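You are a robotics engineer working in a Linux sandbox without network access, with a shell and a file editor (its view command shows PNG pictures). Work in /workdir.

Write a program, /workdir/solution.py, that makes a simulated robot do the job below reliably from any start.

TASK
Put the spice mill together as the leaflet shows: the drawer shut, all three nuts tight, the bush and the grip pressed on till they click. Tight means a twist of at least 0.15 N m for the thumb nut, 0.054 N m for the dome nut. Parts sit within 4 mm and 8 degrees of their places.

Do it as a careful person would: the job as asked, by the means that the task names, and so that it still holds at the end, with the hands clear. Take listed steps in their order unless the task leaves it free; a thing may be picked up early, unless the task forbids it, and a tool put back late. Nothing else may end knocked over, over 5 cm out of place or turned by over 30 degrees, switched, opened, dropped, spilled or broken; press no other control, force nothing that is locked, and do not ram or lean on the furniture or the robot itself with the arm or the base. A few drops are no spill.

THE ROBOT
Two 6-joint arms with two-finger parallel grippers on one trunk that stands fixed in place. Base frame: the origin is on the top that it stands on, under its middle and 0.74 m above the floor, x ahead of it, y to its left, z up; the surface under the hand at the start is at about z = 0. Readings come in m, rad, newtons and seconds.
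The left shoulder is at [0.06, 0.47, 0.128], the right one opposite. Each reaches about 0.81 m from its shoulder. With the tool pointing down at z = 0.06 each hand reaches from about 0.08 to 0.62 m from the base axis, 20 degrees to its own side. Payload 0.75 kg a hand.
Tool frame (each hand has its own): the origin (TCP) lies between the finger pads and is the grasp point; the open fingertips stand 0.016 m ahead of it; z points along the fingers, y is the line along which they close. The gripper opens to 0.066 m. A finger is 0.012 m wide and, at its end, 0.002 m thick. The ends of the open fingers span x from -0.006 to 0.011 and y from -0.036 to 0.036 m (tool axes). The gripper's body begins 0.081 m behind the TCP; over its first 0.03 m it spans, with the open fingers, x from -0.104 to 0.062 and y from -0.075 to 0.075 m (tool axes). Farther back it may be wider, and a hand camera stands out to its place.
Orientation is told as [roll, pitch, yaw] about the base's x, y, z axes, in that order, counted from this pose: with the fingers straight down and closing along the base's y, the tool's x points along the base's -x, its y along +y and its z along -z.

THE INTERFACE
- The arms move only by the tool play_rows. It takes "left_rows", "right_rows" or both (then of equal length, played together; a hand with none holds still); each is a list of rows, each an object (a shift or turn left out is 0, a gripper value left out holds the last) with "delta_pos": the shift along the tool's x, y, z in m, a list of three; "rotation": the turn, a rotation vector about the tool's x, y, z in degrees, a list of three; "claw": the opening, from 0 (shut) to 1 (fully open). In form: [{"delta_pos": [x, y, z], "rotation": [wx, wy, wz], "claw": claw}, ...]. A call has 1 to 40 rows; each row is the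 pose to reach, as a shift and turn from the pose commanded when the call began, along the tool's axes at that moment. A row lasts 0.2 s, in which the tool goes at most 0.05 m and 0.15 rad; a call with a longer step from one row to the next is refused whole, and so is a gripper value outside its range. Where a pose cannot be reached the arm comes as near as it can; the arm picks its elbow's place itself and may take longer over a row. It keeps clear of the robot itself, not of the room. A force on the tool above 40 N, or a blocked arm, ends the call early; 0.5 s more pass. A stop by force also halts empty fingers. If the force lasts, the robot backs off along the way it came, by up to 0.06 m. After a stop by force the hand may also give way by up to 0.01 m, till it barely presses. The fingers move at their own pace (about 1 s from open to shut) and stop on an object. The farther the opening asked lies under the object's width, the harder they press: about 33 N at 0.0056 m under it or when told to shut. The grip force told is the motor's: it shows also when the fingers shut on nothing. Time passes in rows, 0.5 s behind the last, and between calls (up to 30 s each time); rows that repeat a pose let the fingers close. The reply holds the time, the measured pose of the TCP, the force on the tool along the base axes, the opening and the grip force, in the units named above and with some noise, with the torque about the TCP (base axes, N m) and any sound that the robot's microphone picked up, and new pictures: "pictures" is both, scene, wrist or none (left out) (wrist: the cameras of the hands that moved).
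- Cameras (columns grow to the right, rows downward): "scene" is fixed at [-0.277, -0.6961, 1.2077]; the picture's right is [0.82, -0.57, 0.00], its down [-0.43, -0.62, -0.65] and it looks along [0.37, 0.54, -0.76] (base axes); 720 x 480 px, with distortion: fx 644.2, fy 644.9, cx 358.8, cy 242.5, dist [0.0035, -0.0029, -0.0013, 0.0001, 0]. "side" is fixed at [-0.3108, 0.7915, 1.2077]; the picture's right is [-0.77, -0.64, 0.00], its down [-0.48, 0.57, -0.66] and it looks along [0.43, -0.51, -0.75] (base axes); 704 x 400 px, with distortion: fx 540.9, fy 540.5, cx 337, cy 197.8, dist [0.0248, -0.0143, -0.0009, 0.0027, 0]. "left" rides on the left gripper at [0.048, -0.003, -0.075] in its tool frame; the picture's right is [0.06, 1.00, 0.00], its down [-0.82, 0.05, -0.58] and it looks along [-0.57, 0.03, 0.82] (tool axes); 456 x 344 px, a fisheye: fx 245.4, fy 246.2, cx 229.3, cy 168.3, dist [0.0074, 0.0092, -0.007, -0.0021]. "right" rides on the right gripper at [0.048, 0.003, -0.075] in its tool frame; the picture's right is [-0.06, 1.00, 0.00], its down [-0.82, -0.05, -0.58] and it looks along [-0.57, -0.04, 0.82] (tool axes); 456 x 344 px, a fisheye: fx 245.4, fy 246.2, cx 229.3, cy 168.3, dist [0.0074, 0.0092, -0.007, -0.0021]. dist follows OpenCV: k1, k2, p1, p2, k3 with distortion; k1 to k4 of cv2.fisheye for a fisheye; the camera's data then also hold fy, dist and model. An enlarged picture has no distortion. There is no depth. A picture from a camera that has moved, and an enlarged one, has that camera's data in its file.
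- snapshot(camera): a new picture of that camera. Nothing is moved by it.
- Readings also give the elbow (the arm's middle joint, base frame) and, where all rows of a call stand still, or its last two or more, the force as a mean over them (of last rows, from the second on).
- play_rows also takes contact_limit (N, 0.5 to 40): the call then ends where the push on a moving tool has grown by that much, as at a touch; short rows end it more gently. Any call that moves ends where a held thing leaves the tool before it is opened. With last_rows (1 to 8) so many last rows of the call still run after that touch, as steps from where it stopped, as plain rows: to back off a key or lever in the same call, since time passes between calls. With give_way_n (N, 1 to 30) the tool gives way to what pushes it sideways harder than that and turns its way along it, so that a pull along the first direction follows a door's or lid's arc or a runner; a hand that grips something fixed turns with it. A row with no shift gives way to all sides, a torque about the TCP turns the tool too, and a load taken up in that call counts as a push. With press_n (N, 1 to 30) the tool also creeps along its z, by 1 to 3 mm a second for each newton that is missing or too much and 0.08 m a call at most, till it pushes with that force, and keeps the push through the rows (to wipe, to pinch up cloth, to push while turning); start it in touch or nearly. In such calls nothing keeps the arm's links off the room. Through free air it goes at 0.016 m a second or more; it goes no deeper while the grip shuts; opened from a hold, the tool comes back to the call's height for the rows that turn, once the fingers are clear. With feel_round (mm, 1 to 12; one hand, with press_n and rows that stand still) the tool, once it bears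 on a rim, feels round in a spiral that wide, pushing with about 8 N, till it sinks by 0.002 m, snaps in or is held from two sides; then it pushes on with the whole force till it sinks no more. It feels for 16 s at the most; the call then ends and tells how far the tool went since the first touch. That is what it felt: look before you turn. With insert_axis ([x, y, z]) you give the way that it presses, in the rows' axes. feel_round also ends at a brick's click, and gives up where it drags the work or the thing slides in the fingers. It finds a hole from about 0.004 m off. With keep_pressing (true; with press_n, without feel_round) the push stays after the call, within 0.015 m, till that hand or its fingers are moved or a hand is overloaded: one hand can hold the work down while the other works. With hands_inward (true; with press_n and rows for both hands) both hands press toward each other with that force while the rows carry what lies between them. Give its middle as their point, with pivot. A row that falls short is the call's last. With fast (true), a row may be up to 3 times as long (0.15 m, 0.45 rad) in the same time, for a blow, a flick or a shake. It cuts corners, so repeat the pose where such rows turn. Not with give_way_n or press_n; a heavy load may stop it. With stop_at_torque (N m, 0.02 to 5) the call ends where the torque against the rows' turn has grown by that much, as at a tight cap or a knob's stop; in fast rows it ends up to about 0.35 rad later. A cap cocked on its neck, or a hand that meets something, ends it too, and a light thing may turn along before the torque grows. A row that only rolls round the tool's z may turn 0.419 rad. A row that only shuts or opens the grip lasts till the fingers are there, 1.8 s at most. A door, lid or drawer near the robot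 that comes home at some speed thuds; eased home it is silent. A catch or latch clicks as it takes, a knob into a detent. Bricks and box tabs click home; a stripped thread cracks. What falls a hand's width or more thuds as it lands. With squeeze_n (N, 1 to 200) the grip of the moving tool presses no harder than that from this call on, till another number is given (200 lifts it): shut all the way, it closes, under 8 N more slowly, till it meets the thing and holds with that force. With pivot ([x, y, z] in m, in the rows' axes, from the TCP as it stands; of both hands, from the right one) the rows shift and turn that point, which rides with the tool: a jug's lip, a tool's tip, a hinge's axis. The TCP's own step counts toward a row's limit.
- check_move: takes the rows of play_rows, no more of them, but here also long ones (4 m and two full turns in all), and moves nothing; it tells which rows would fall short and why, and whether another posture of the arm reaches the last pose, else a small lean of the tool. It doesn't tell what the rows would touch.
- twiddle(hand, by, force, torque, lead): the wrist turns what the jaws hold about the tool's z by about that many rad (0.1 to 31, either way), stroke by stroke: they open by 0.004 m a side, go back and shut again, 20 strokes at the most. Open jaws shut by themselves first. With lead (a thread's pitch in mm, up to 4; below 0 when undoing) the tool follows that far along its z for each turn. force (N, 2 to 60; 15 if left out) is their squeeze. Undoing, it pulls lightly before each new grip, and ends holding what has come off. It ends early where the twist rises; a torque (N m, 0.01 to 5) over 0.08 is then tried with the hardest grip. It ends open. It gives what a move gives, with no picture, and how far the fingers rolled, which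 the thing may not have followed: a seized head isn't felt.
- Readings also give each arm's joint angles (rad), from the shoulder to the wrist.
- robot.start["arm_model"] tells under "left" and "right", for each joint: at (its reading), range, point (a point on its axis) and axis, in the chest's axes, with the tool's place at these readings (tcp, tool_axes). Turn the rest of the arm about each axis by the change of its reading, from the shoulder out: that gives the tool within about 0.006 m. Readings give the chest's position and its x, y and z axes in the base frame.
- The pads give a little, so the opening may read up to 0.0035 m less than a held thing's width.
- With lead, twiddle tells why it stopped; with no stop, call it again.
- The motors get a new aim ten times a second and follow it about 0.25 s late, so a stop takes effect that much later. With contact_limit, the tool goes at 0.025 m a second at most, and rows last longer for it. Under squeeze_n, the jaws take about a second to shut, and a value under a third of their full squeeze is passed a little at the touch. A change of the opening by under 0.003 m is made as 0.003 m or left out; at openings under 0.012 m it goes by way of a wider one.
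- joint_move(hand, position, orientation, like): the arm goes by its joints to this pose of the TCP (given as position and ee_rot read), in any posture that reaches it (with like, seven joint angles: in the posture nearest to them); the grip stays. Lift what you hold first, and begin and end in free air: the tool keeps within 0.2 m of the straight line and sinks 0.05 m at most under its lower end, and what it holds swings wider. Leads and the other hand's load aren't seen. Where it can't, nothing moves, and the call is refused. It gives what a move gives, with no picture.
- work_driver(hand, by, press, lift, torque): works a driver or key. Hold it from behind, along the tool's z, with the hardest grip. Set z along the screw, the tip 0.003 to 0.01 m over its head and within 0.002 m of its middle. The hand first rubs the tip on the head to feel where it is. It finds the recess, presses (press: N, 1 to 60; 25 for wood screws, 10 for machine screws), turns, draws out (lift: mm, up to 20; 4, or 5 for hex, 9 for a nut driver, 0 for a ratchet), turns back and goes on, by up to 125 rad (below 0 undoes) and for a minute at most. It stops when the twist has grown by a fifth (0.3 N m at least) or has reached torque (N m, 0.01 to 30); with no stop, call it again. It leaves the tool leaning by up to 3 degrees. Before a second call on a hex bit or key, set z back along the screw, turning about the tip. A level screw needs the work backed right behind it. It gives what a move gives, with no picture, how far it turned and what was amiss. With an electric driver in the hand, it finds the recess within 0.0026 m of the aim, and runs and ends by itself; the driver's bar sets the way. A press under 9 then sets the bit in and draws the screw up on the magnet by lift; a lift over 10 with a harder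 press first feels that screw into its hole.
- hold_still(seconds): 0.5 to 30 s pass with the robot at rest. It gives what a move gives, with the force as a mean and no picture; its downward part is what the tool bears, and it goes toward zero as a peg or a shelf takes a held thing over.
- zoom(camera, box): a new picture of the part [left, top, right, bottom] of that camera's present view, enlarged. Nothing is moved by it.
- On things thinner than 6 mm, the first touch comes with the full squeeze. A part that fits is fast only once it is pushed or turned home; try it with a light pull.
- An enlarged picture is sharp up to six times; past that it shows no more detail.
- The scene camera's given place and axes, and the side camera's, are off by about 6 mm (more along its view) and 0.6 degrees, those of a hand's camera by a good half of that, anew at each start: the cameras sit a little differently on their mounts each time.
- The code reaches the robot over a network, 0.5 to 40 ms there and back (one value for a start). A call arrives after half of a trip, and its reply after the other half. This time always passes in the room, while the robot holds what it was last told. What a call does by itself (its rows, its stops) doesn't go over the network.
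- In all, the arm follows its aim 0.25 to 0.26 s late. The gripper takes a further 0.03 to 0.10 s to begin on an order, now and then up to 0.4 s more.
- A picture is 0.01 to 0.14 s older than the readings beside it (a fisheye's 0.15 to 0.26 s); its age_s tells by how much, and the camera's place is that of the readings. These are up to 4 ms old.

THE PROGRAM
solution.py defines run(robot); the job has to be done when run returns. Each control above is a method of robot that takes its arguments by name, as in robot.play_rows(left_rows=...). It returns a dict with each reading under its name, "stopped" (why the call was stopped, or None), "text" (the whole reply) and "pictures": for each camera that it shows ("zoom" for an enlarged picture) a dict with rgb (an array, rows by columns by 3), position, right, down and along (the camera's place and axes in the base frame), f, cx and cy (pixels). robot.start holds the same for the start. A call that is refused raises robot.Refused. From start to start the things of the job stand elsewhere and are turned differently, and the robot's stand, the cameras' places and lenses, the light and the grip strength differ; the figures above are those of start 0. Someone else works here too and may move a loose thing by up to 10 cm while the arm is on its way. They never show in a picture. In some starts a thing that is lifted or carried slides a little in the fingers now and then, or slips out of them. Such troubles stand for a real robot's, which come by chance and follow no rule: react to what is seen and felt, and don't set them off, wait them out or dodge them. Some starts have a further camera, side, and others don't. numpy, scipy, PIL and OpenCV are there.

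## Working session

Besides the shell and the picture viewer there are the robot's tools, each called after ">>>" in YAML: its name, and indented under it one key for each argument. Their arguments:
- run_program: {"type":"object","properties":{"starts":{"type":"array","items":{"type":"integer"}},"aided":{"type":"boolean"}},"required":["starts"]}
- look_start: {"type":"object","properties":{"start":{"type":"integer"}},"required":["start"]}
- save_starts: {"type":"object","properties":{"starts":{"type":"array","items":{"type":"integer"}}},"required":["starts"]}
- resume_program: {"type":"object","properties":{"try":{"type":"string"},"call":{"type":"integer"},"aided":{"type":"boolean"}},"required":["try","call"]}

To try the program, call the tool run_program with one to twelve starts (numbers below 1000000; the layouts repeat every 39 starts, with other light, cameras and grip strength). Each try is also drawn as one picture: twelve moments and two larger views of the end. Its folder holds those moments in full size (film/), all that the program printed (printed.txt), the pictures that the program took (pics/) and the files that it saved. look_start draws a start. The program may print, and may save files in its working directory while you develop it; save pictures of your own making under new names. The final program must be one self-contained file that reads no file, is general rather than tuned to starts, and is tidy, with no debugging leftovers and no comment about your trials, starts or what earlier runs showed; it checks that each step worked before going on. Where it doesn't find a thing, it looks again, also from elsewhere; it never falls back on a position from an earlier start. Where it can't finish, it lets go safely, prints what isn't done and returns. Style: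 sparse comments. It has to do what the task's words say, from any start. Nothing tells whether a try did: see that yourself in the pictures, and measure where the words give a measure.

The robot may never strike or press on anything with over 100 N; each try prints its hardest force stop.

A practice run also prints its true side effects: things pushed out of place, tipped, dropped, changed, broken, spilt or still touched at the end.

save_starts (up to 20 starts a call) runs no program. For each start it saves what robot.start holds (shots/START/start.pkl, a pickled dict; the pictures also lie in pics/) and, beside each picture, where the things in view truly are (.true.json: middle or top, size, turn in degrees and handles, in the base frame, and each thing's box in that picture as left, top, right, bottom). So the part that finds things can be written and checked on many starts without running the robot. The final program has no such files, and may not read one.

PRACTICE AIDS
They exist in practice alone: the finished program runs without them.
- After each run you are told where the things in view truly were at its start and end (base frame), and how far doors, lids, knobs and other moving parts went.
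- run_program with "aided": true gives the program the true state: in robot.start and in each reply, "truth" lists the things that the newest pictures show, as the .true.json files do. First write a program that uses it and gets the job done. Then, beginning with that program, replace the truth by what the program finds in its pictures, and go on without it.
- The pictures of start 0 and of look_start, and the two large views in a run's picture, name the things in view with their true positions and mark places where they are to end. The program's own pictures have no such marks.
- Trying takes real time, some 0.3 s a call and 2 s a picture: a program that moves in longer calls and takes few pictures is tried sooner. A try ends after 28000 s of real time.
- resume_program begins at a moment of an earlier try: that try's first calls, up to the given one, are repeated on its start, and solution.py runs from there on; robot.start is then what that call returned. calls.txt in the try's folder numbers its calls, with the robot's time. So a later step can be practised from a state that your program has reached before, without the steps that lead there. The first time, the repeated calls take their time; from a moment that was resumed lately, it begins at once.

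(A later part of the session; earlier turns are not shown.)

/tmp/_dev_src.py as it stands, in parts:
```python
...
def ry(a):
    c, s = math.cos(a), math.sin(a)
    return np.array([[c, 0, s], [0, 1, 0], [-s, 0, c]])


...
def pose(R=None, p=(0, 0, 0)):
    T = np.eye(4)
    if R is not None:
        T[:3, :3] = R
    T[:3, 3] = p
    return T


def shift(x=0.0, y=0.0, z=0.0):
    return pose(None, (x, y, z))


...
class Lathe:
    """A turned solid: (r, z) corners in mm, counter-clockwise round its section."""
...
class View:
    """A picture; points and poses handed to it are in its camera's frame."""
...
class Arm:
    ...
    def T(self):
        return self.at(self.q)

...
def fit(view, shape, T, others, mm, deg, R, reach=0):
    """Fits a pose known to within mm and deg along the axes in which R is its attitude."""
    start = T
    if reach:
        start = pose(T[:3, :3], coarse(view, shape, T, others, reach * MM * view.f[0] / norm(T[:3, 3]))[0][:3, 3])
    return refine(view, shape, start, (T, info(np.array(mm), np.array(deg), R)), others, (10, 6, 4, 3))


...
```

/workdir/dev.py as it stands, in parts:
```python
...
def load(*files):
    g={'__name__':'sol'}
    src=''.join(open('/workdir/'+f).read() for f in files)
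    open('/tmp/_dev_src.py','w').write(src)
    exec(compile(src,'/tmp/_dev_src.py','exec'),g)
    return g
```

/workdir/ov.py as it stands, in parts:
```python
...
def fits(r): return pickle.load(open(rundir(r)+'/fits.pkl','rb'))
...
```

```bash
cd /workdir && cat src/find.py
```

```text
# ---------------------------------------------------------------- finding things

SHEET = 51, 93
GRID = np.indices(SHEET).reshape(2, -1).T - [2, 46]
CELLS = np.c_[GRID * 0.015, np.full(len(GRID), 0.008)]
HANDY = (GRID % 2 == 0).all(1) & (np.abs(CELLS[:, 0] - 0.27) < 0.19) & (np.abs(CELLS[:, 1]) < 0.46)
FAR = 0.62
LEAFLET = Block((-3, 120), (-212, 212), (0, 300), T=pose(ry(26 * DEG)))
# Colours as brightness, redness and yellowness, in logarithms, against those of the table.
TINT = np.array([[1 / 3, 1 / 3, 1 / 3], [1, -1, 0], [0.5, 0.5, -1]], np.float32)
SHADE = np.array([1, -0.15, -0.2])
TINTS = {DRAWER: (-0.45, 0.16, 0.23), SPINDLE: (-0.2, -0.05, -0.2), RING: (-0.84, 0.05, -0.03), HOPPER: (-0.46, 0.2, 0.83),
         BRIDGE: (-0.49, -0.47, -0.2), THUMB_NUT: (-0.47, 0.14, 0.81), BUSH: (0.29, -0.13, -0.32), SPACER: (-1.09, -0.03, -0.22),
         COLLAR: (-0.14, -0.08, -0.22), CRANK: (-0.49, -0.47, -0.2), DOME_NUT: (-0.14, -0.02, -0.1), GRIP: (-0.41, 0.36, 0.43),
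         WOOD: (0.02, 0.03, 0.09)}


def edge_energy(view):
    mix = np.array([[0.45, 0.45, 0.45], [1.8, -1.8, 0], [0.9, 0.9, -1.8]], np.float32)
    im = cv2.GaussianBlur(view.log @ mix.T, (0, 0), 0.7)
    return np.sqrt(sum((cv2.Sobel(im, -1, *d, scale=0.125)**2).sum(2) for d in ((1, 0), (0, 1))))


def eroded(mask, size):
    return cv2.erode(mask.astype(np.uint8), np.ones((size, size))) > 0


def unhidden(eye, P, ok, blocks, margin):
    ok = ok.copy()
    for block in blocks:
        ok[ok] = ~block.hides(eye, P[ok], margin)
    return ok


def woody(tint):
    """The colours against the table's, and how far each is from the table's, lit or shaded."""
    likely = (np.abs(tint[:, 1] - 0.19) < 0.17) & (np.abs(tint[:, 2] - 0.43) < 0.25) & (tint[:, 0] > 4.3)
    tint = tint - (np.median(tint[likely], 0) if likely.any() else 0)
    return tint, np.linalg.norm((tint - np.clip(tint[:, :1], -0.8, 0.2) * SHADE) / [0.35, 0.1, 0.13], axis=1)


Match = collections.namedtuple('Match', 'score T shown edges')


class Study:
    """Finds out what an enlarged picture shows on the table; the others are the bodies already known in it."""

    def __init__(self, view, camera, others):
        self.view, self.camera, self.others = view, camera, others
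        self.shape = view.h // 3, view.w // 3
        px = np.indices(self.shape)[::-1].reshape(2, -1).T * 3 + 1.0
        self.rays = view.rays(px)
        self.depth = first_hit(others, 0 * self.rays, self.rays)
        self.tint, self.off_wood = woody(view.sample(view.log, px) @ TINT.T)

    def image(self, values):
        return values.reshape(self.shape).astype(np.float32)

    def like(self, kind):
        off = np.linalg.norm((self.tint - TINTS[kind]) / [0.35, 0.1, 0.13], axis=1)
        return (off < 2.5) & ((off < self.off_wood + 0.3) | (kind is WOOD))

    def judge(self, kind, T):
        """Fits a pose; tells how well shape and colour agree with it, how much of the part shows, and how clear its edges are."""
        guess = self.view, kind.shape, inv(self.camera) @ T, self.others
        F, _, edges = fit(*guess, (10, 10, 0.5), (0.2, 0.2, 10), T[:3, :3])
        if abs(T[2, 2]) < 0.97:
            propped, _, better = fit(*guess, (10, 10, 2), (5, 5, 10), T[:3, :3])
            F, edges = (propped, better) if better > 1.2 * edges else (F, edges)
        depth = first_hit([(kind.shape, F)], 0 * self.rays, self.rays)
        inside = depth < self.depth
        away = cv2.distanceTransform(self.image(np.isinf(depth)).astype(np.uint8), cv2.DIST_L2, 3).ravel() * 3 * norm(F[:3, 3]) / self.view.f[0]
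        around = (away > 0.002) & (away < 0.007) & np.isinf(self.depth)
        if inside.sum() < 20 or around.sum() < 20:
            return Match(0.0, T, 0.0, 0.0)
        colour = norm((np.median(self.tint[inside], 0) - TINTS[kind]) / [0.2, 0.06, 0.1])
        filled, apart = self.like(kind)[inside].mean(), (self.off_wood[around] < 1.3).mean()
        X = apply(F, kind.points)
        far = np.linalg.norm(X, axis=1)
        shown = self.view.inside(self.view.pixels(X)) & (first_hit(self.others, 0 * X, X / far[:, None]) > far)
        if kind is WOOD:
            hole = np.linalg.norm(np.cross(self.rays, apply(F, (0, 0, 0.022))), axis=1) < 0.003
            edges *= np.clip(-3 * self.tint[hole, 0].sum() / max(hole.sum(), 1), 0, 1)
        return Match(edges * min(1, filled + 0.3) * apart**2 / (1 + (colour / 5)**4), self.camera @ F, shown.mean(), edges)

    def propose(self, kind, rest, middle, reach):
        """The likeliest poses of a part that rests so within reach of the middle."""
        view, C, eye = self.view, inv(self.camera), self.camera[:3, 3]
        pixel, height = norm(eye - middle) / view.f[0], apply(rest, kind.middle)[2]
        like = self.like(kind) & np.isinf(self.depth)
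        if like.sum() * (3 * pixel)**2 < 0.003 * kind.radius:
            return []
        n = 2 * round(0.0007 / pixel) + 3
        gate = np.clip(3 * cv2.blur(self.image(like), (n, n)), 0, 1)

        def slide(p, yaw, reach, cell):
            T, score = coarse(view, kind.shape, C @ kind.on_table(rest, p, yaw), (), reach / pixel, max(2, round(cell / pixel)), gate)
            ray = apply(self.camera @ T, kind.middle) - eye
            return score, eye + ray * (height - eye[2]) / ray[2], yaw

        def polish(p, yaw):
            return max((slide(p, yaw + d * step, 0.008, 0.0012) for d in (-0.5, -0.25, 0, 0.25, 0.5)), key=first)

        step, cell = 0.008 / kind.radius, min(0.003, 0.1 * kind.radius)
        if kind.stands(rest):
            return [kind.on_table(rest, slide(slide(middle, 0, reach, cell)[1], 0, 0.004, 0.001)[1], 0)]
        span = 2 * math.pi / {WOOD: 4, BRIDGE: 2}.get(kind, 1)
        tries = sorted((slide(middle, yaw, reach, cell) for yaw in np.arange(0, span, step)), key=first)[-3:]
        _, p, yaw = max((polish(p, yaw) for _, p, yaw in tries), key=first)
        return [kind.on_table(rest, p, yaw), kind.on_table(rest, *polish(p, yaw + span / 2)[1:])]

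    def match(self, kind, middle, reach, strayed):
        """How such a part fits the picture best; one that has strayed may have fallen over."""
        matches = [(self.judge(kind, T), 0.85 if i else 1) for i, rest in enumerate(kind.rests if strayed else kind.rests[:1])
                   for T in self.propose(kind, rest, middle, reach)]
        return max((m._replace(score=m.score * odds) for m, odds in matches), key=first, default=Match(0.0, None, 0.0, 0.0))

    def best(self, middle, reach, least, strayed):
        """The part that the picture shows best, if it shows one well."""
        match, kind = max(((self.match(kind, middle, reach, kind in strayed), kind) for kind in KINDS),
                          key=lambda found: found[0].score * found[1].radius**0.25)
        return Part(kind, match.T) if match.score > least and match.shown > 0.7 else None


class Finder(Scene):
    """Keeps a map of the table's cells: which were seen clean, and how often one showed something unknown."""

    def in_sight(self, arm, camera, P):
        """Which points a camera on the open hand would show."""
        local = apply(inv(camera), P)
        ok = arm.wide.inside(arm.wide.pixels(local), 4)
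        rays = local[ok] / np.linalg.norm(local[ok], axis=1)[:, None]
        ok[ok] = np.isinf(first_hit([(fingers(OPEN), inv(arm.mount))], 0 * rays, rays))
        return unhidden(camera[:3, 3], P, ok, self.fixed + [b for p in self.parts if p.fitted for b in p.blocks()], 0.004)

    def find_leaflet(self):
        """The leaflet stands behind the mill; its white margin tells where."""
        poses = np.mgrid[0.15:0.31:0.005, -0.18:0.18:0.01, -0.3:0.3:0.02].reshape(3, -1)
        rim = [(y, 0, 0, 1) for y in np.linspace(-200, 200, 17)] + [(s * 210, z, -s, 0) for s in (1, -1) for z in range(15, 130, 20)]
        rim = np.array(rim) * MM
        px, py, yaw = poses[:, :, None]
        score = 0
        for arm in self.arms:
            for _ in itertools.islice(self.outlooks(arm, (0.22, 0, 0), ((0, 45, 0.5), (0, 50, 0.55), (0, 55, 0.6))), 1):
                view = arm.snapshot()
                white = view.log[..., 2] - view.log[..., 0] + 0.3 * view.log[..., 1]
                white = np.clip(white - np.median(white[:100, 100:-100]), 0, 0.4)
                for side in (1, -1):
                    y, s = (rim[:, :2] + 4 * side * rim[:, 2:]).T
                    x, z = s * math.sin(27 * DEG), s * math.cos(27 * DEG)
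                    P = np.stack(np.broadcast_arrays(px + x * np.cos(yaw) - y * np.sin(yaw), py + x * np.sin(yaw) + y * np.cos(yaw), z), 2)
                    pixels = view.pixels(apply(inv(arm.camera), P.reshape(-1, 3)))
                    score = score + side * view.sample(white, pixels.reshape(len(P), -1, 2)).mean(1)
            self.park(arm)
        x, y, yaw = poses[:, np.argmax(score)]
        if np.max(score) > 0.06:
            self.fixed[-1] = LEAFLET.placed(pose(rz(yaw), (x, y, 0)))

    def missing(self):
        return [k for k in KINDS if sum(p.kind is k for p in self.parts) < (2 if k is THUMB_NUT else 1)]

    def loose(self, kind):
        return [p for p in self.parts if p.kind is kind and not p.fitted]

    def study(self, arm, points, margin, skip=None):
        return Study(arm.zoom(points, margin), arm.camera, self.bodies(arm, np.mean(points, 0), skip))

    def identify(self, arm, P, least):
        middle = (P.min(0) + P.max(0)) / 2
        part = self.study(arm, P, 0.03).best(middle, np.linalg.norm(P - middle, axis=1).max() + 0.015, least, self.strayed)
        if part:
            wanted = part.kind in self.missing()
            stale = [p for p in self.loose(part.kind) if norm(p.middle - part.middle) < (0.012 if wanted else 0.13)]
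            if len(stale) == 1:
                self.parts.remove(stale[0])
            elif not wanted:
                return None
        return part

    def table_top(self, arm, view):
        """The point of the table behind each pixel, whether it is in view, and whether the top reaches that far."""
        eye, shape = arm.camera[:3, 3], (view.h, view.w)
        rays = view.rays(np.indices(shape)[::-1].reshape(2, -1).T) @ arm.camera[:3, :3].T
        P = eye + rays * ((0.008 - eye[2]) / np.minimum(rays[:, 2], -0.1))[:, None]
        shown = rays[:, 2] < -0.57
        shown[shown] = self.in_sight(arm, arm.camera, P[shown])
        shown = unhidden(eye, P, shown, arm_blocks(self.other(arm)) + arm_blocks(arm)[:1], 0.005)
        shown = eroded(shown.reshape(shape), 9).ravel()
        wood = shown.copy()
        wood[shown] = woody(view.log.reshape(-1, 3)[shown] @ TINT.T)[1] < 1
        wood = eroded(wood.reshape(shape), 5)
        labels = cv2.connectedComponents(wood.astype(np.uint8))[1].ravel()
        core = np.all(np.abs(apply(inv(self.origin), P)[:, :2] - [0.33, 0]) < [0.28, 0.55], 1) & wood.ravel()
        top = P[np.isin(labels, labels[core]), :2][::5]
        if len(top) < 100:
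            return P, shown, np.zeros(len(P), bool)
        sides = ConvexHull(top).equations
        return P, shown, (P[:, :2] @ sides[:, :2].T + sides[:, 2]).max(1) < -0.008

    def look(self, arm, least):
        """Takes a wide picture and a close one of each unknown thing in it."""
        view = arm.snapshot()
        eye, shape = arm.camera[:3, 3], (view.h, view.w)
        P, shown, top = self.table_top(arm, view)
        free = unhidden(eye, P, shown & top, [b for p in self.parts if not p.fitted for b in p.blocks()], 0.008)
        energy, tried = edge_energy(view), apply(inv(self.origin), P)[:, 0] > FAR
        for _ in range(12):
            heat = cv2.GaussianBlur(energy * free.reshape(shape), (0, 0), 2.5)
            warm = heat.ravel() * ~tried
            if warm.max() < 0.045 or not self.missing():
                break
            labels = cv2.connectedComponents((heat > 0.036).astype(np.uint8))[1].ravel()
            blob = (labels == labels[warm.argmax()]) & (np.linalg.norm(P - P[warm.argmax()], axis=1) < 0.16)
            part = self.identify(arm, P[blob], least)
            if part:
                self.parts.append(part)
                free = unhidden(eye, P, free, part.blocks(), 0.008)
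            else:
                tried |= blob
        px = view.pixels(apply(inv(arm.camera), self.cells))
        at_cells = lambda mask: (view.sample(eroded(mask.reshape(shape), 7).astype(np.uint8), px) > 0) & view.inside(px, 8)
        clean = at_cells(shown & top & (heat.ravel() < 0.045))
        self.clean |= clean
        self.odd += at_cells(shown) & ~clean

    def search(self, where, least=0.15, enough=math.inf):
        """Looks at these cells from one place after another, while a part is missing or enough new cells can be seen."""
        self.clean[where], self.odd[where] = False, 0
        posts = [(arm, post(arm, heading, reach, 0.28, lean)) for arm in self.arms for heading in range(-60, 121, 15)
                 for reach in (0.16, 0.26, 0.36, 0.46) for lean in (0, 20)]
        posts = [(arm, q) for arm, q in posts if q is not None and self.free(arm, q)]
        shown = []
        for arm, q in posts:
            camera = arm.at(q) @ arm.mount
            near = np.linalg.norm(self.cells - camera[:3, 3], axis=1) < 1.45 * camera[2, 3]
            near[near] = self.in_sight(arm, camera, self.cells[near])
            shown.append(eroded(near.reshape(SHEET), 3).ravel() & where)
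        worth, last = np.where(CELLS[:, 0] > FAR, 0.5, 1.0), None
        while posts and (self.missing() or enough < math.inf):
            gains = np.array(shown) @ (worth * ~self.clean * (self.odd < 3)) * [1 if arm is last else 0.6 for arm, _ in posts]
            best = gains.argmax()
            if gains[best] < (3 if set(self.missing()) - {WOOD} else min(enough, 50)):
                break
            last, q = posts.pop(best)
            worth[shown.pop(best)] *= 0.4
            self.park(self.other(last))
            self.travel(last, q, claw=OPEN)
            self.look(last, least)

    def find(self):
        """Finds what is missing, first round where it was lost and then everywhere."""
        areas = [np.ones(len(CELLS), bool)]
        if self.lost_near is not None:
            areas.insert(0, np.linalg.norm((self.cells - self.lost_near)[:, :2], axis=1) < 0.17)
        for where, least in itertools.product(areas, (0.15, 0.1)):
            if set(self.missing()) - {WOOD}:
                self.search(where, least)
        self.lost_near = None

    def survey(self):
        self.cells = apply(self.origin, CELLS)
        self.clean, self.odd = np.zeros(len(CELLS), bool), np.zeros(len(CELLS), int)
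        self.find_leaflet()
        self.search(np.ones(len(CELLS), bool), enough=60)
        self.find()
        beside = np.abs(apply(inv(self.fixed[-1].T), self.cells)[:, 1]) > 0.24
        unknown = (~self.clean & beside & (CELLS[:, 0] > FAR - 0.02)).reshape(SHEET)
        for band in np.array_split(np.arange(SHEET[1]), 19):
            rows = np.flatnonzero(unknown[:, band].any(1))
            if len(rows):
                corners = CELLS.reshape(*SHEET, 3)[rows[0], band] / MM
                self.fixed.insert(0, Block((corners[0, 0], 900), (corners[0, 1] - 8, corners[-1, 1] + 8), (0, 190), T=self.origin))

    def sight(self, arm, part):
        """Measures a loose part's place anew; tells whether it is there."""
        study = self.study(arm, apply(part.T, part.kind.points), 0.02, part)
        kind, eye = part.kind, arm.camera[:3, 3]
        near = coarse(study.view, kind.shape, inv(arm.camera) @ part.T, study.others, 0.008 * study.view.f[0] / norm(part.middle - eye))[0]
        ray = apply(arm.camera @ near, kind.middle) - eye
        here = study.judge(kind, shift(*eye + ray * (part.middle - eye)[2] / ray[2] - part.middle) @ part.T)
        if here.edges > 0.13 and norm(apply(here.T, kind.middle) - part.middle) < 0.005:
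            here = here._replace(score=max(here.score, 0.1))
        other = study.match(kind, part.middle, 0.03, kind in self.strayed)
        match = other if other.score > 1.15 * here.score else here
        say('  sight', kind.name, match.score, match.edges, (apply(match.T, kind.middle) - part.middle) * 1000, tilt(match.T))
        if match.score > 0.095:
            part.T = match.T
        return match.score > 0.095
```

```bash
cd /workdir && cat cr.py ov.py | head -70; python3 - <<'EOF'
import pickle
f=pickle.load(open('runs/038_start56/fits.pkl','rb'))
print([k for k in f if 535<=k[0]<=580])
EOF
```

```text
"""cr.py run:n,n  [half mm] : crops round the fitted thing, plain and with overlay"""
from ov import *
half=float(os.environ.get('H',22)); ims=[]; ims2=[]
for spec in sys.argv[1:]:
    r,ns=spec.split(':'); F=fits(r)
    for n in map(int,ns.split(',')):
        f=[f for k,f in F.items() if k[0]==n][-1]; v=View(f[0]); T=f[2]
        P=v.outline(f[1],T,())[1]; c=(P.min(0)+P.max(0))/2 if os.environ.get('M') else v.pixels(T[None,:3,3])[0]
        sc=150/(half*v.f[0]/T[2,3]/1000)
        for out,items in ((ims,[]),(ims2,[f[1:4]])):
            out.append(cv2.getRectSubPix(draw(f[0],items,sc),(300,300),tuple((c+.5)*sc)))
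        cv2.putText(ims[-1],'%d %.2f'%(n,f[4]),(4,16),0,0.5,(255,0,0),1)
mont(ims+ims2,'v/a.png',len(ims),1,False)
"""ov.py run n1 n2 ... : overlays of logged fits (no n: list)"""
from dev import *
import types
from mont import mont
g=load('src/geo.py','src/vis.py','src/arm.py','src/room.py','src/parts.py','src/scene.py','src/find.py','src/job.py','src/steps.py')
globals().update({k:v for k,v in g.items() if k!='__name__'})
m=types.ModuleType('sol'); m.__dict__.update(g); sys.modules['sol']=m
np.set_printoptions(linewidth=200,suppress=True,precision=2)
_vi=View.__init__
def _vinit(self,pic): _vi(self,pic); self.pic=pic
View.__init__=_vinit
def rundir(r): return sorted(glob.glob('/workdir/runs/'+r+'*'),key=len)[0] if not os.path.exists('/workdir/runs/'+r) else '/workdir/runs/'+r
def fits(r): return pickle.load(open(rundir(r)+'/fits.pkl','rb'))
def log(r): return pickle.load(open(rundir(r)+'/log.pkl','rb'))
def draw(pic,items,scale=1,gamma=0.8):
    v=View(pic); im=cv2.resize((255*(v.rgb/255.)**gamma).astype(np.uint8),None,fx=scale,fy=scale,interpolation=cv2.INTER_CUBIC)
    for shape,T,o in items:
        try: P,px,n,ol,idx=v.outline(shape,T,o,7)
        except Exception: continue
        for p,k in zip(px,ol): cv2.circle(im,(int(((p[0]+.5)*scale-.5)*16),int(((p[1]+.5)*scale-.5)*16)),12,(255,0,255) if k else (0,255,255),-1,cv2.LINE_AA,4)
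    return im
def show(spec,scale=1):
    r,ns=spec.split(':'); F=fits(r); out=[]
    for n in map(int,ns.split(',')):
        fs=[f for k,f in F.items() if k[0]==n]
        im=draw(fs[0][0],[f[1:4] for f in fs],scale); cv2.putText(im,'%s:%d %s'%(r[-7:],n,' '.join('%.2f'%f[4] for f in fs)),(4,16),0,0.5,(255,0,0),1); out.append(im)
    return out
if __name__=='__main__':
    if ':' not in sys.argv[1]: print([(k[0],round(float(f[4]),2)) for k,f in fits(sys.argv[1]).items()])
    else:
        sc=float(os.environ.get('S',0.8)); ims=[i for s in sys.argv[1:] for i in show(s,sc)]
        mont(ims,'v/a.png',int(os.environ.get('C',4)),1,False)Traceback (most recent call last):
  File "<stdin>", line 2, in <module>
ModuleNotFoundError: No module named 'sol'
```

```bash
cd /workdir && sed -n 1,151p src/parts.py | cut -c1-200
```

```text
# ---------------------------------------------------------------- the parts

POSTS = (62, -62)
LENGTH = 0.137
ACROSS = (85, -85, 95, -95, 110, -110, 125, -125, 140, -140)
FRAME = [box((-58, 58), (-79, 79), (76, 88)), tube(23.1, 28, 88, 94.5)]
FRAME += [Lathe([(0, 88), (6.85, 88), (6.85, 132.3), (2.7, 132.3), (2.7, 150.4), (1.7, 151.4), (0, 151.4)], (0, y, 0), soft=(4, 5)) for y in POSTS]
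FRAME += [box((-49.7, 46), (s * 30.9, s * 57.2), (12, 76)) for s in (1, -1)]
FRAME += [Lathe([(0, 12), (4, 12), (4, 14.4), (0, 14.4)], (x, y, 0), soft=(2,)) for x in (48.5, -54.2) for y in (72, -72)]
PLINTH = [box((-67, 61), (-84, 84), (0, 12))]
BODY_BLOCKS = [Block((-67, 61), (-84, 84), (0, 14)), Block((-51, 47), (-58, 58), (0, 88)), Block((-58, 58), (-79, 79), (76, 88)),
               Block(28, None, (88, 94.5))]
POST_BLOCKS = [Block(r, None, (88, z), (0, y)) for y in POSTS for r, z in ((7, 132.3), (3, 151.4))]
FRAME_BLOCKS = BODY_BLOCKS + POST_BLOCKS


def turns(n):
    return [pose(rz(2 * math.pi * i / n)) for i in range(n)]


def pinch(point, R, depth):
    """The tool's pose that has the point (mm) so deep between the fingertips."""
    return pose(R, np.array(point) * MM - R @ (PAD - depth * MM * EZ))


def astride(point, floor, best, azimuth=0, leans=(0, 5, 10, 15, 20, 25, 30, 40)):
    """Grasps from above with the fingertips just over the floor, each with a cost."""
    return [(pinch(point, attitude(azimuth * DEG, lean * DEG), (point[2] - floor - 5.2 * abs(math.sin(lean * DEG))) / math.cos(lean * DEG)),
             abs(lean - best) / 10) for lean in leans]


def coaxial(height, floor):
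    """Grasps of a nut in which the wrist's axis runs through its middle."""
    return [(G @ shift(PAD[0]), 4 * cost) for G, cost in astride((0, 0, height), floor, 0, leans=(0, 3, 5, 7, 9, 12))]


def crosswise(heights, depths, best, leans=(-70, -60, -50, -40, -30, 40, 50, 60, 70, 80)):
    """Grasps of a part that lies on its side; the leans are those of the tool once the part is upright."""
    return [(pinch((0, 0, z), attitude(0, lean * DEG), depth), abs((lean if best < 90 else abs(lean)) - best) / 15 + i / 2 + j / 2)
            for lean in leans for i, z in enumerate(heights) for j, depth in enumerate(depths)]


def tipping(height, middle):
    """Slanting grasps with which a part that has fallen over is turned on."""
    rows = (8.3, (-35, -40, -45, 45, 50, 55)), (middle, (70, -70, 90, -90, 110, -110)), (height - 8.3, (135, 140, 145, -125, -130, -135))
    return [(pinch((0, 0, z), attitude(0, lean * DEG), 5), 4) for z, leans in rows for lean in leans]


def lying(angle, middle, height):
    return shift(z=height * MM) @ pose(ry(angle * DEG)) @ shift(z=-middle * MM)


def resting(profile, angle):
    a = angle * DEG
    return lying(angle, 0, max(r * math.sin(a) - z * math.cos(a) for r, z in profile))


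def both_ways(point, floor, leans=(0, 10, 20, 30, 40)):
    return [(G, cost + 2) for azimuth in (0, 180) for G, cost in astride(point, floor, 10, azimuth, leans)]


Grasp = collections.namedtuple('Grasp', 'T cost width')


class Kind:
    """A sort of part. Its grasps suit its seat; those in also, listed by width, serve only to move it on the table.
    It is laid out in the first of its rests and can fall into the others."""

    def __init__(self, name, shape, blocks, width, grasps, also=(), rests=(np.eye(4),), round=True):
        self.name, self.shape, self.blocks, self.width, self.rests, self.round = name, shape, blocks, width * MM, rests, round
        self.grasps = [Grasp(G, cost, self.width) for G, cost in grasps]
        self.holds = self.grasps + [Grasp(G, cost, w * MM) for w, more in dict(also).items() for G, cost in more]
        self.points = np.vstack([b.points() for b in blocks])
        self.middle = (self.points.min(0) + self.points.max(0)) / 2
        self.radius = np.linalg.norm(self.points - self.middle, axis=1).max()

    def stands(self, T):
        """Whether the part looks the same from all sides in this pose."""
        return self.round and abs(T[2, 2]) > 0.97

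    def on_table(self, rest, p, yaw):
        return pose(rz(yaw), (p[0], p[1], 0)) @ shift(*-apply(rest, self.middle)[:2]) @ rest


def turned(name, profile, width, grasps, soft=(), rest=np.eye(4), falls=(), **more):
    r, z = np.max(profile, 0)
    more.setdefault('blocks', [Block(r, None, (0, z))])
    return Kind(name, [Lathe(profile, soft=soft)], width=width, grasps=grasps, rests=[rest] + [resting(profile, a) for a in falls], **more)


DRAWER = Kind(
    'drawer',
    [box((-7.3, 0), (-31.7, 31.7), (0.3, 41.7)), box((82, 86), (-25.7, 25.7), (0, 34)), box((0, 84), (-25.7, 25.7), (0, 3)),
     Lathe([(0, 0), (5.1, 0), (5.1, 8.4), (10.5, 11.4), (10.5, 19.6), (9, 21.1), (0, 21.1)], (-7.3, 0, 22.2), ry(-90 * DEG), soft=(4, 5))]
    + [Hull([(x, s * y, z) for x, y in ((0, 29.6), (77, 29.6), (86, 26.9), (86, 25.7), (0, 25.7)) for z in (0, 36.2)]) for s in (1, -1)],
    [Block((-8, 0), (-32, 32), (0, 42)), Block((0, 86), (-29.6, 29.6), (0, 36.2)), Block((-28.5, -8), (-10.5, 10.5), (12, 33))],
    20, astride((-23, 0, 22.2), 10, 10, leans=range(0, 41, 5)) + astride((-25.5, 0, 22.2), 15, 10, leans=(-5, -10)), round=False,
    also={3.9: both_ways((35, 27.6, 32), 25) + both_ways((35, -27.6, 32), 25)})
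SPINDLE = turned(
    'spindle', [(0, 0), (2.2, 0), (3.5, 1.8), (3.5, 21), (14.8, 21), (6.9, 43.1), (4.95, 43.1), (4.95, 115), (4.2, 115), (4.2, 127),
                (3.1, 127), (3.1, 136), (2.1, 137), (0, 137)], 9.6, crosswise((65, 75, 90, 105), (7, 5, 3), -50), soft=(2, 7, 8, 11),
    blocks=[Block(3.5, None, (0, 21)), Block(14.8, None, (21, 28)), Block(11, None, (28, 43)), Block(5, None, (43, 137))],
    rest=lying(96, 68.5, 10.6), also={9.6: crosswise((60, 80, 100), (4,), 90, ACROSS)})
RING = turned('ring', [(16.9, 0), (23, 0), (23, 18.8), (16.9, 18.8)], 45, astride((0, 0, 14.5), 8.5, 25),
              falls=[90], also={45: tipping(18.8, 9.4)})
HOPPER = turned(
    'hopper', [(23.9, 0), (26.2, 0), (26.2, 14.1), (39.3, 35.2), (36.65, 35.2), (23.9, 14)], 2.5,
    [(pinch((-34.1, 0, 29), attitude(0, 32 * DEG, s * 90 * DEG) @ ry(a * DEG), 8), abs(a) / 20) for s in (1, -1) for a in (0, -20, 20)],
    blocks=[Block(26.2, None, (0, 15)), Block(33, None, (15, 26)), Block(39.3, None, (26, 35.3))],
    falls=[69.6, 180], also={52.4: tipping(15, 7)})
BRIDGE = Kind(
    'bridge',
    [tube(7.76, 13.9, 0, 10.8)] + [s for k in (1, -1) for s in (tube(3.74, 11, 0, 8.9, (k * 62, 0, 0)), box((k * 12, k * 53.6), (-7.5, 7.5), (0, 8.85)))],
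    [Block((-62, 62), (-7.5, 7.5), (0, 9)), Block(13.9, None, (0, 11)), Block(11, None, (0, 9), (62, 0)), Block(11, None, (0, 9), (-62, 0))],
    15, astride((-26, 0, 6), 1.5, 20) + [(G, cost + 3) for G, cost in astride((30, 0, 6), 1.5, 0, leans=(0, -10))], round=False)
THUMB_NUT = turned('thumb nut', [(3.4, 0), (7, 0), (7, 4.8), (13.4, 4.8), (13.4, 14), (3.4, 14)], 26.5, coaxial(9.5, 4.5),
                   falls=[90, 180], also={26.5: astride((0, 0, 9.5), 4, 15, leans=(15, 25, 40)) + tipping(14, 9.5)})
BUSH = turned('bush', [(5.3, 0), (7.5, 0), (7.5, 7.7), (12.55, 7.7), (12.55, 16.6), (5.3, 16.6)], 24.5, astride((0, 0, 13), 8.5, 10),
              falls=[90, 57, 180], also={24.5: tipping(16.6, 12)})
SPACER = turned('spacer', [(5.6, 0), (10, 0), (10, 11), (6.6, 11), (5.6, 9.8)], 19.5, astride((0, 0, 7), 1.5, 10),
                falls=[90], also={19.5: tipping(11, 5.5)})
COLLAR = turned('collar', [(5.65, 0), (20, 0), (20, 8.6), (6.65, 8.6), (5.65, 7.4)], 39, astride((0, 0, 5.5), 1.5, 10),
                falls=[90], also={39: tipping(8.6, 4.3)})
CRANK = Kind(
    'crank',
    [Lathe([(0, 0), (11.95, 0), (11.95, 11.3), (0, 11.3)]), box((-3.8, 3.8), (-3.8, 3.8), (11.2, 11.32)), box((10, 73), (-5.6, 5.6), (0, 7.95)),
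     Lathe([(0, 0), (9.95, 0), (9.95, 8), (3, 8), (3, 23), (2, 24), (0, 24)], (80.3, 0, 0), soft=(4,))],
    [Block(12, None, (0, 11.3)), Block((0, 80), (-5.6, 5.6), (0, 8)), Block(10, None, (0, 8), (80.3, 0)), Block(3, None, (0, 24), (80.3, 0))],
    23, astride((0, 0, 7), 2.5, 10, leans=(-20, -10, 0, 5, 10, 15, 20, 30)), round=False, also={11.2: both_ways((38, 0, 5), 1.5)})
DOME_NUT = turned('dome nut', [(0, 0), (10.8, 0), (10.8, 12), (9, 12), (9, 14.2), (6.6, 17.5), (0, 19)], 21.5, coaxial(7.5, 2),
                  soft=(4, 5), falls=[90], also={21.5: astride((0, 0, 7.5), 2, 15, leans=(15, 25, 40)) + tipping(14, 6)})
GRIP = turned('grip', [(2.8, 0), (11, 0), (12.3, 13.3), (14.2, 26.2), (11.3, 33.4), (0, 33.4), (0, 15), (2.8, 15)], 27.6,
              crosswise((24,), (7, 4), -50), soft=(2, 3), rest=lying(84.5, 17, 11.8), falls=[0, 180],
              also={27.6: crosswise((24,), (6,), 90, ACROSS), 24.3: [(G, cost + 2) for G, cost in crosswise((10,), (6,), 90, ACROSS)]})
WOOD = Kind('spindle block', [box((-35, 35), (-35, 35), (0, 22))], [Block((-35, 35), (-35, 35), (0, 22))], 70, [], round=False)
KINDS = [DRAWER, SPINDLE, RING, HOPPER, BRIDGE, THUMB_NUT, BUSH, SPACER, COLLAR, CRANK, DOME_NUT, GRIP, WOOD]


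class Part:
    def __init__(self, kind, T):
        self.kind, self.T = kind, T
        self.fitted, self.turned = False, 0.0

    @property
    def middle(self):
        return apply(self.T, self.kind.middle)

    def blocks(self):
        return [b.placed(self.T) for b in self.kind.blocks]
```

```bash
cd /workdir && export OMP_NUM_THREADS=1 && python3 - <<'EOF'
from ov import *
f=fits('038_start56'); print([(k,round(float(v[4]),2)) for k,v in f.items() if 500<=k[0]<=580])
EOF
H=24 M=1 python3 cr.py 038_start56:506,540,543,559
```

```text
[((503, 0), 0.0), ((506, 140077585244096), 0.39), ((531, 140077588096512), 0.12), ((531, 140077585242496), 0.06), ((531, 140077585243264), 0.05), ((531, 140077585244096), 0.36), ((531, 140077585244672), 0.11), ((531, 140077585244864), 0.06), ((531, 140077585245312), 0.08), ((531, 140077585247232), 0.13), ((531, 140077585248640), 0.04), ((535, 140077585244096), 0.03), ((540, 140077585243264), 0.02), ((540, 140077585244096), 0.36), ((540, 140077585244672), 0.03), ((540, 140077585245312), 0.03), ((540, 140077585247232), 0.17), ((540, 140077585247488), 0.09), ((540, 140077585248640), 0.02), ((543, 140077585244096), 0.41), ((559, 140077585244096), 0.47), ((561, 140077587554880), 0.61)]
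```

View /workdir/v/a.png

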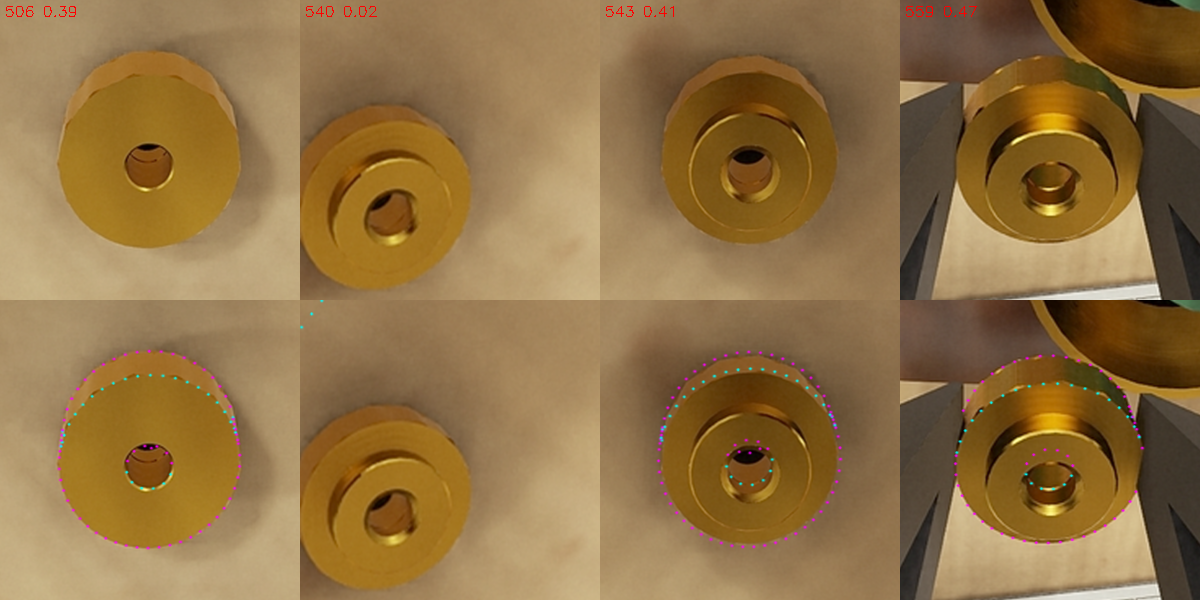

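```bash
cd /workdir && sed -n 95,261p src/vis.py | cut -c1-190
```

```text
            f0, f1 = n0 @ (eye - a) > 0, n1 @ (eye - a) > 0
            if f0 or f1:
                m = max(1, round(np.linalg.norm(b - a) / step))
                t = (np.arange(m)[:, None] + 0.5) / m
                out.append(np.c_[a + (b - a) * t, np.tile([*unit(b - a), *unit(n0 + n1), f0 != f1], (m, 1))])
        return np.vstack(out)


def box(xs, ys, zs):
    return Hull([(x, y, z) for x in xs for y in ys for z in zs])


def tube(r_in, r_out, z0, z1, at=(0, 0, 0)):
    return Lathe([(r_in, z0), (r_out, z0), (r_out, z1), (r_in, z1)], at)


def first_hit(bodies, P, D):
    best = np.full(len(P), np.inf)
    for shape, T in bodies:
        o, d = (P - T[:3, 3]) @ T[:3, :3], D @ T[:3, :3]
        for solid in shape:
            best = np.minimum(best, solid.hits(o, d))
    return best


# ---------------------------------------------------------------- pictures

class View:
    """A picture; points and poses handed to it are in its camera's frame."""

    def __init__(self, pic):
        self.rgb = pic['rgb']
        self.h, self.w = self.rgb.shape[:2]
        self.f = np.array([pic['f'], pic.get('fy', pic['f'])])
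        self.c = np.array([pic['cx'], pic['cy']])
        self.fisheye = pic.get('model') == 'fisheye'
        self.k = pic.get('dist', [0] * 5)
        U, _, V = np.linalg.svd(np.array([pic['right'], pic['down'], pic['along']]).T)
        self.told = pose(U @ V, pic['position'])
        self.maps = {}
        self.smooth = cv2.GaussianBlur(self.rgb.astype(np.float32), (0, 0), 0.7)
        self.log = np.log(self.smooth + 20)

    def bend(self, t):
        k, u = self.k, t * t
        return 1 + u * (k[0] + u * (k[1] + (u * (k[2] + u * k[3]) if self.fisheye else 0)))

    def pixels(self, P):
        r = np.maximum(np.hypot(P[:, 0], P[:, 1]), 1e-9)
        t = np.arctan2(r, P[:, 2]) if self.fisheye else np.minimum(r / np.maximum(P[:, 2], 1e-6), 20)
        return P[:, :2] * (t * self.bend(np.minimum(t, 1.3)) / r)[:, None] * self.f + self.c

    def rays(self, px):
        u = (px - self.c) / self.f
        r = t = np.maximum(np.hypot(u[:, 0], u[:, 1]), 1e-9)
        for _ in range(4):
            t = r / self.bend(np.minimum(t, 1.3))
        t = t if self.fisheye else np.arctan(t)
        return np.c_[u * (np.sin(t) / r)[:, None], np.cos(t)]

    def inside(self, px, margin=3):
        ok = (px[:, 0] > margin) & (px[:, 1] > margin) & (px[:, 0] < self.w - 1 - margin) & (px[:, 1] < self.h - 1 - margin)
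        return ok & (np.linalg.norm(px - self.c, axis=1) < 250) if self.fisheye else ok

    def sample(self, image, px):
        n = px.size // 2
        sheet = np.resize(px.astype(np.float32), (n // 256 + 1, 256, 2))
        values = cv2.remap(image, sheet, None, cv2.INTER_LINEAR, borderMode=cv2.BORDER_REPLICATE)
        return values.reshape(-1, *image.shape[2:])[:n].reshape(px.shape[:-1] + image.shape[2:])

    def outline(self, shape, T, others=(), spacing=5, only=False):
        """Visible edge points of a shape: own-frame points, pixels, outward normals, outline flags."""
        eye = inv(T)[:3, 3]
        step = spacing * np.linalg.norm(eye) / self.f[0]
        E = np.vstack([np.c_[e, np.full(len(e), i)] for i, e in enumerate(s.edges(eye, step) for s in shape)])
        P = apply(T, E[:, :3])
        px = self.pixels(P)
        keep = self.inside(px) & (P[:, 2] > 0.005) & ((E[:, 9] > 0) | (not only))
        E, P, px = E[keep], P[keep], px[keep]
        Q = P + E[:, 6:9] @ T[:3, :3].T * 3e-4
        dist = np.linalg.norm(Q, axis=1)
        keep = first_hit([(shape, T), *others], Q, -Q / dist[:, None]) > dist
        tangent = self.pixels(P + E[:, 3:6] @ T[:3, :3].T * 1e-4) - px
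        size = np.linalg.norm(tangent, axis=1)
        keep &= size > 0.2e-4 * self.f[0] / dist
        n = np.c_[tangent[:, 1], -tangent[:, 0]] / np.maximum(size, 1e-12)[:, None]
        n *= np.where(((self.pixels(Q) - px) * n).sum(1) < 0, -1, 1)[:, None]
        return E[keep, :3], px[keep], n[keep], E[keep, 9] > 0, E[keep, 10].astype(int)

    def peaks(self, px, n, reach):
        """Offsets and strengths of the strongest colour steps along each normal."""
        s = np.arange(-reach - 2, reach + 3)
        line = px[:, None] + s[None, :, None] * n[:, None]
        side = np.c_[-n[:, 1], n[:, 0]][:, None]
        prof = sum(self.sample(self.smooth, line + k * side) for k in (-2, -1, 0, 1, 2)) / 5
        g = np.linalg.norm(prof[:, 2:] - prof[:, :-2], axis=2) / 2
        a, b, c = g[:, :-2], g[:, 1:-1], g[:, 2:]
        top = np.where((b >= a) & (b > c), b, 0) / (prof[:, 2:-2].mean(2) + 20)
        off = s[2:-2] + 0.5 * (a - c) / np.minimum(a - 2 * b + c, -1e-9) * (top > 0)
        idx = np.argsort(-top, axis=1)[:, :4]
        return np.take_along_axis(off, idx, 1), np.take_along_axis(top, idx, 1)


def responses(view, scale):
    """For eight edge directions, how clearly the picture shows such an edge near each pixel."""
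    im = cv2.GaussianBlur(cv2.resize(view.log, None, fx=1 / scale, fy=1 / scale, interpolation=cv2.INTER_AREA), (0, 0), 0.6)
    gx, gy = cv2.Sobel(im, -1, 1, 0, scale=0.125), cv2.Sobel(im, -1, 0, 1, scale=0.125)
    xx, xy, yy = (gx * gx).sum(2), (gx * gy).sum(2), (gy * gy).sum(2)
    size = np.sqrt(xx + yy)
    gain = size / (size + 0.06) / (xx + yy + 1e-9)
    maps = []
    for a in np.arange(8) * math.pi / 4:
        m = np.maximum((xx - yy) * math.cos(a) + 2 * xy * math.sin(a), 0) * gain
        m = cv2.GaussianBlur(cv2.dilate(m.astype(np.float32), np.ones((3, 3))), (0, 0), 0.8)
        maps.append(m - 0.7 * cv2.GaussianBlur(m, (0, 0), 6))
    return maps


def shifts(view, px, n, w, reach, scale, gate):
    """Scores of an outline at all shifts within reach (pixels)."""
    if scale not in view.maps:
        view.maps[scale] = responses(view, scale)
    r = math.ceil(reach / scale)
    gate = 1 if gate is None else cv2.resize(gate, view.maps[scale][0].shape[::-1], interpolation=cv2.INTER_AREA)
    maps = [np.pad(m * gate, r + 2) for m in view.maps[scale]]
    at = np.round((px + 0.5) / scale - 0.5).astype(int) + 2
    bins = np.round(np.arctan2(n[:, 1], n[:, 0]) * 8 / math.pi).astype(int) % 8
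    total = np.zeros((2 * r + 1, 2 * r + 1), np.float32)
    for (x, y), b, k in zip(at, bins, w):
        total += k * maps[b][y:y + 2 * r + 1, x:x + 2 * r + 1]
    return total / (w.sum() + 3), r


def coarse(view, shape, T, others, reach, scale=3, gate=None):
    """Shifts a shape across the picture to where its edges show best; the gate weighs the pixels."""
    P, px, n, ol, _ = view.outline(shape, T, others, max(7, 1.5 * scale))
    if len(px) < 5:
        return T, 0.0
    total, r = shifts(view, px, n, np.where(ol, 1, 0.5), reach, scale, gate)
    y, x = np.unravel_index(total.argmax(), total.shape)
    mid = px.mean(0)
    a, b = view.rays(np.array([mid, mid + np.array([x - r, y - r]) * scale]))
    return pose(rot(np.cross(a, b))) @ T, total.max()


def refine(view, shape, T, prior, others=(), reaches=(10, 5, 3), keep=None, only=False):
    """Fits a pose to the picture's edges. prior: (pose, 6 x 6 information in its frame)."""
    for reach in reaches:
        P, px, n, ol, idx = view.outline(shape, T, others, only=only)
        if len(px) < 5:
            return T, prior[1], 0.0
        off, g = view.peaks(px, n, reach)
        w0 = g / (g + 0.04) * np.where(ol, 1, 0.6)[:, None] * (g > 0.012)
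        for sigma in reach * np.array([0.6, 0.45, 0.3, 0.22]):
            X = apply(T, P)
            now = view.pixels(X)
            G = np.stack([((view.pixels(X + 1e-5 * e) - now) * n).sum(1) for e in T[:3, :3].T], 1) / 1e-5
            J = np.c_[G, np.cross(P, G)]
            r = off + ((px - now) * n).sum(1)[:, None]
            w = w0 / (1 + (r / sigma)**2)**2
            pick = w.argmax(1)[:, None]
            r, w = np.take_along_axis(r, pick, 1)[:, 0], np.take_along_axis(w, pick, 1)[:, 0]
            H = (J.T * w) @ J / 4
            T = moved(T, np.linalg.solve(H + prior[1], J.T @ (w * r) / 4 - prior[1] @ offset(prior[0], T)))
    if keep is not None:
        keep.update(P=P, px=px, n=n, r=r, w=w, idx=idx, ol=ol, J=J)
    return T, H, w.sum() / (len(w) + 6)
```

```bash
cd /workdir && sed -n 1,75p src/scene.py | cut -c1-190; sed -n 1,60p src/vis.py | grep -n -A22 "class Lathe" | cut -c1-170
```

```text
# ---------------------------------------------------------------- seeing

HEART = np.array([0, 0, 0.07])
BACK = Block((0, 200), (-350, 350), (0, 300), T=shift(0.14) @ pose(ry(26 * DEG)))


def post(arm, heading, reach, height, lean=0.0):
    """A posture by the hand's bearing from its own shoulder, counted toward the other arm (degrees)."""
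    a = heading * DEG * SIGN[arm.side]
    place = [*(SHOULDER[arm.side][:2] + reach * np.array([math.cos(a), math.sin(a)])), height]
    return ik(arm.side, pose(attitude(a, lean * DEG), place))


def fit(view, shape, T, others, mm, deg, R, reach=0):
    """Fits a pose known to within mm and deg along the axes in which R is its attitude."""
    start = T
    if reach:
        start = pose(T[:3, :3], coarse(view, shape, T, others, reach * MM * view.f[0] / norm(T[:3, 3]))[0][:3, 3])
    return refine(view, shape, start, (T, info(np.array(mm), np.array(deg), R)), others, (10, 6, 4, 3))


def flats(view, T):
    """For each degree of turn, how clearly the upper edges of the spindle's square show round the pose T."""
    eye, scores = unit(inv(T)[:2, 3]), np.zeros(90)
    out, along = np.meshgrid(np.arange(2.6, 4.7, 0.1), np.arange(-3, 3.1, 0.25), indexing='ij')
    P = np.c_[out.ravel(), along.ravel(), np.zeros(out.size)] * MM
    for a in range(360):
        R = rz(a * DEG)
        profile = view.sample(view.log, view.pixels(apply(T, P @ R.T))).reshape(*out.shape, 3).mean(1)
        scores[a % 90] += (np.diff(profile, axis=0)**2).sum() * np.clip((R[:2, 0] @ eye - 0.2) / 0.3, 0, 1)
    return scores / scores.mean()


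def seek_frame(view, T0, others):
    """The mill's frame in a picture, from a guess that may be some centimetres and degrees off."""
    shape, up = FRAME + PLINTH, T0[:3, 2]
    for reach in (140, 50):
        tries = [coarse(view, shape, pose(rz(a), (0, 0, dz)) @ T0, others, reach)
                 for dz in (-0.025, 0, 0.025) for a in np.arange(-2, 3) * 0.06]
        T = max(tries, key=lambda t: t[1])[0]
        seen, guessed = apply(T, HEART), apply(T0, HEART)
        T0 = shift(*seen * (guessed @ up) / (seen @ up) - guessed) @ T0
    for size, scale in ((1, 3), (1, 3), (0.5, 2), (0.5, 2)):
        C = shift(*apply(T, HEART))
        moves = [np.zeros(6)] + [s * size * d for d in np.diag([0, 0, 0.015, 0.07, 0.07, 0.035])[2:] for s in (1, -1)]
        T = max((coarse(view, shape, moved(C, d) @ inv(C) @ T, others, 16, scale) for d in moves), key=lambda t: t[1])[0]
    return refine(view, FRAME, T, (T0, info(30, 6)), others, (8, 6, 4, 3, 2))


class Scene:
    """What is known of the room. Once the mill is found, its frame is the room's."""

    def __init__(self, robot):
        self.arms = [Arm(robot, side) for side in ('left', 'right')]
        self.origin = np.eye(4)
        self.parts, self.fixed = [], []
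        self.shunned, self.strayed, self.square = [], set(), np.zeros(90)
        self.lost_near = self.tried = self.nut = None
        self.failures = 0

    def other(self, arm):
        return self.arms[arm is self.arms[0]]

    def obstacles(self, skip=()):
        return self.fixed + [b for p in self.parts if p not in skip for b in p.blocks()]

    def blocks(self, arm):
        return self.obstacles([arm.held]) + arm_blocks(self.other(arm))

    def bodies(self, arm, point, skip=None):
        """All that can hide something near the point from the arm's camera."""
        C = inv(arm.camera)
        near = [p for p in self.parts if p is not skip and norm((apply(self.place(p), p.kind.middle) - point)[:2]) < 0.2]
6:class Lathe:
7-    """A turned solid: (r, z) corners in mm, counter-clockwise round its section."""
8-
9-    def __init__(self, profile, at=(0, 0, 0), R=None, soft=()):
10-        self.pr = np.array(profile, float) / 1000
11-        self.T = pose(R, np.array(at) / 1000)
12-        self.soft = soft
13-        a, b = self.pr, np.roll(self.pr, -1, 0)
14-        keep = (a[:, 0] > 0) | (b[:, 0] > 0)
15-        self.a, self.b = a[keep], b[keep]
16-
17-    def hits(self, P, D):
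18-        o, d = (P - self.T[:3, 3]) @ self.T[:3, :3], D @ self.T[:3, :3]
19-        dz = np.where(np.abs(d[:, 2]) < 1e-9, 1e-9, d[:, 2])
20-        best = np.full(len(P), np.inf)
21-        dd, od, oo = (d[:, :2]**2).sum(1), (o[:, :2] * d[:, :2]).sum(1), (o[:, :2]**2).sum(1)
22-        for (r0, z0), (r1, z1) in zip(self.a, self.b):
23-            if abs(z1 - z0) < 1e-6:
24-                t = (z0 - o[:, 2]) / dz
25-                rr = oo + 2 * od * t + dd * t * t
26-                best = np.where((t > 0) & (t < best) & (rr >= min(r0, r1)**2) & (rr <= max(r0, r1)**2), t, best)
27-                continue
28-            k = (r1 - r0) / (z1 - z0)
```

```bash
cd /workdir && export OMP_NUM_THREADS=1 && cat > t73.py <<'EOF'
from ov import *
F=fits('038_start56')
def get(n):
    return [f for k,f in F.items() if k[0]==n and len(f[1])==1 and abs(f[1][0].pr[:,0].max()-0.0134)<1e-5][-1]
flip=shift(z=0.014)@pose(ry(math.pi))
for n in (543,559,540,531,506):
    f=get(n); v=View(f[0]); T=f[2]
    if T[2,2]>0: T=T@flip
    U=T@shift(z=0.0048)@flip
    print(n,'up %.3f'%fit(v,f[1],T,f[3],(10,10,2),(2,2,2),T[:3,:3])[2], end=' | ')
    for r,hole,h in ((7,3.4,4.8),(7.8,3.4,4.8),(8.2,3.4,4.8),(8.6,3.4,4.8),(8.2,4.3,4.8),(8.2,4.3,4.2),(8.2,4.3,5.4),(8.0,4.3,4.8),(8.4,4.3,4.8)):
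        sh=[Lathe([(hole,0),(r,0),(r,h),(13.4,h),(13.4,14),(3.4,14),(3.4,1)])]
        print('%.3f'%fit(v,sh,U,f[3],(10,10,2),(2,2,2),T[:3,:3])[2],end=' ')
    print()
EOF
python3 t73.py
```

```text
543 up 0.391 | 0.313 0.325 0.304 0.384 0.314 0.234 0.326 0.320 0.302 
559 up 0.496 | 0.343 0.338 0.336 0.401 0.337 0.322 0.298 0.335 0.340 Traceback (most recent call last):
  File "/workdir/t73.py", line 7, in <module>
    f=get(n); v=View(f[0]); T=f[2]
  File "/workdir/t73.py", line 4, in get
    return [f for k,f in F.items() if k[0]==n and len(f[1])==1 and abs(f[1][0].pr[:,0].max()-0.0134)<1e-5][-1]
                                                                       ^^^^^^^^^^
AttributeError: 'Hull' object has no attribute 'pr'
```

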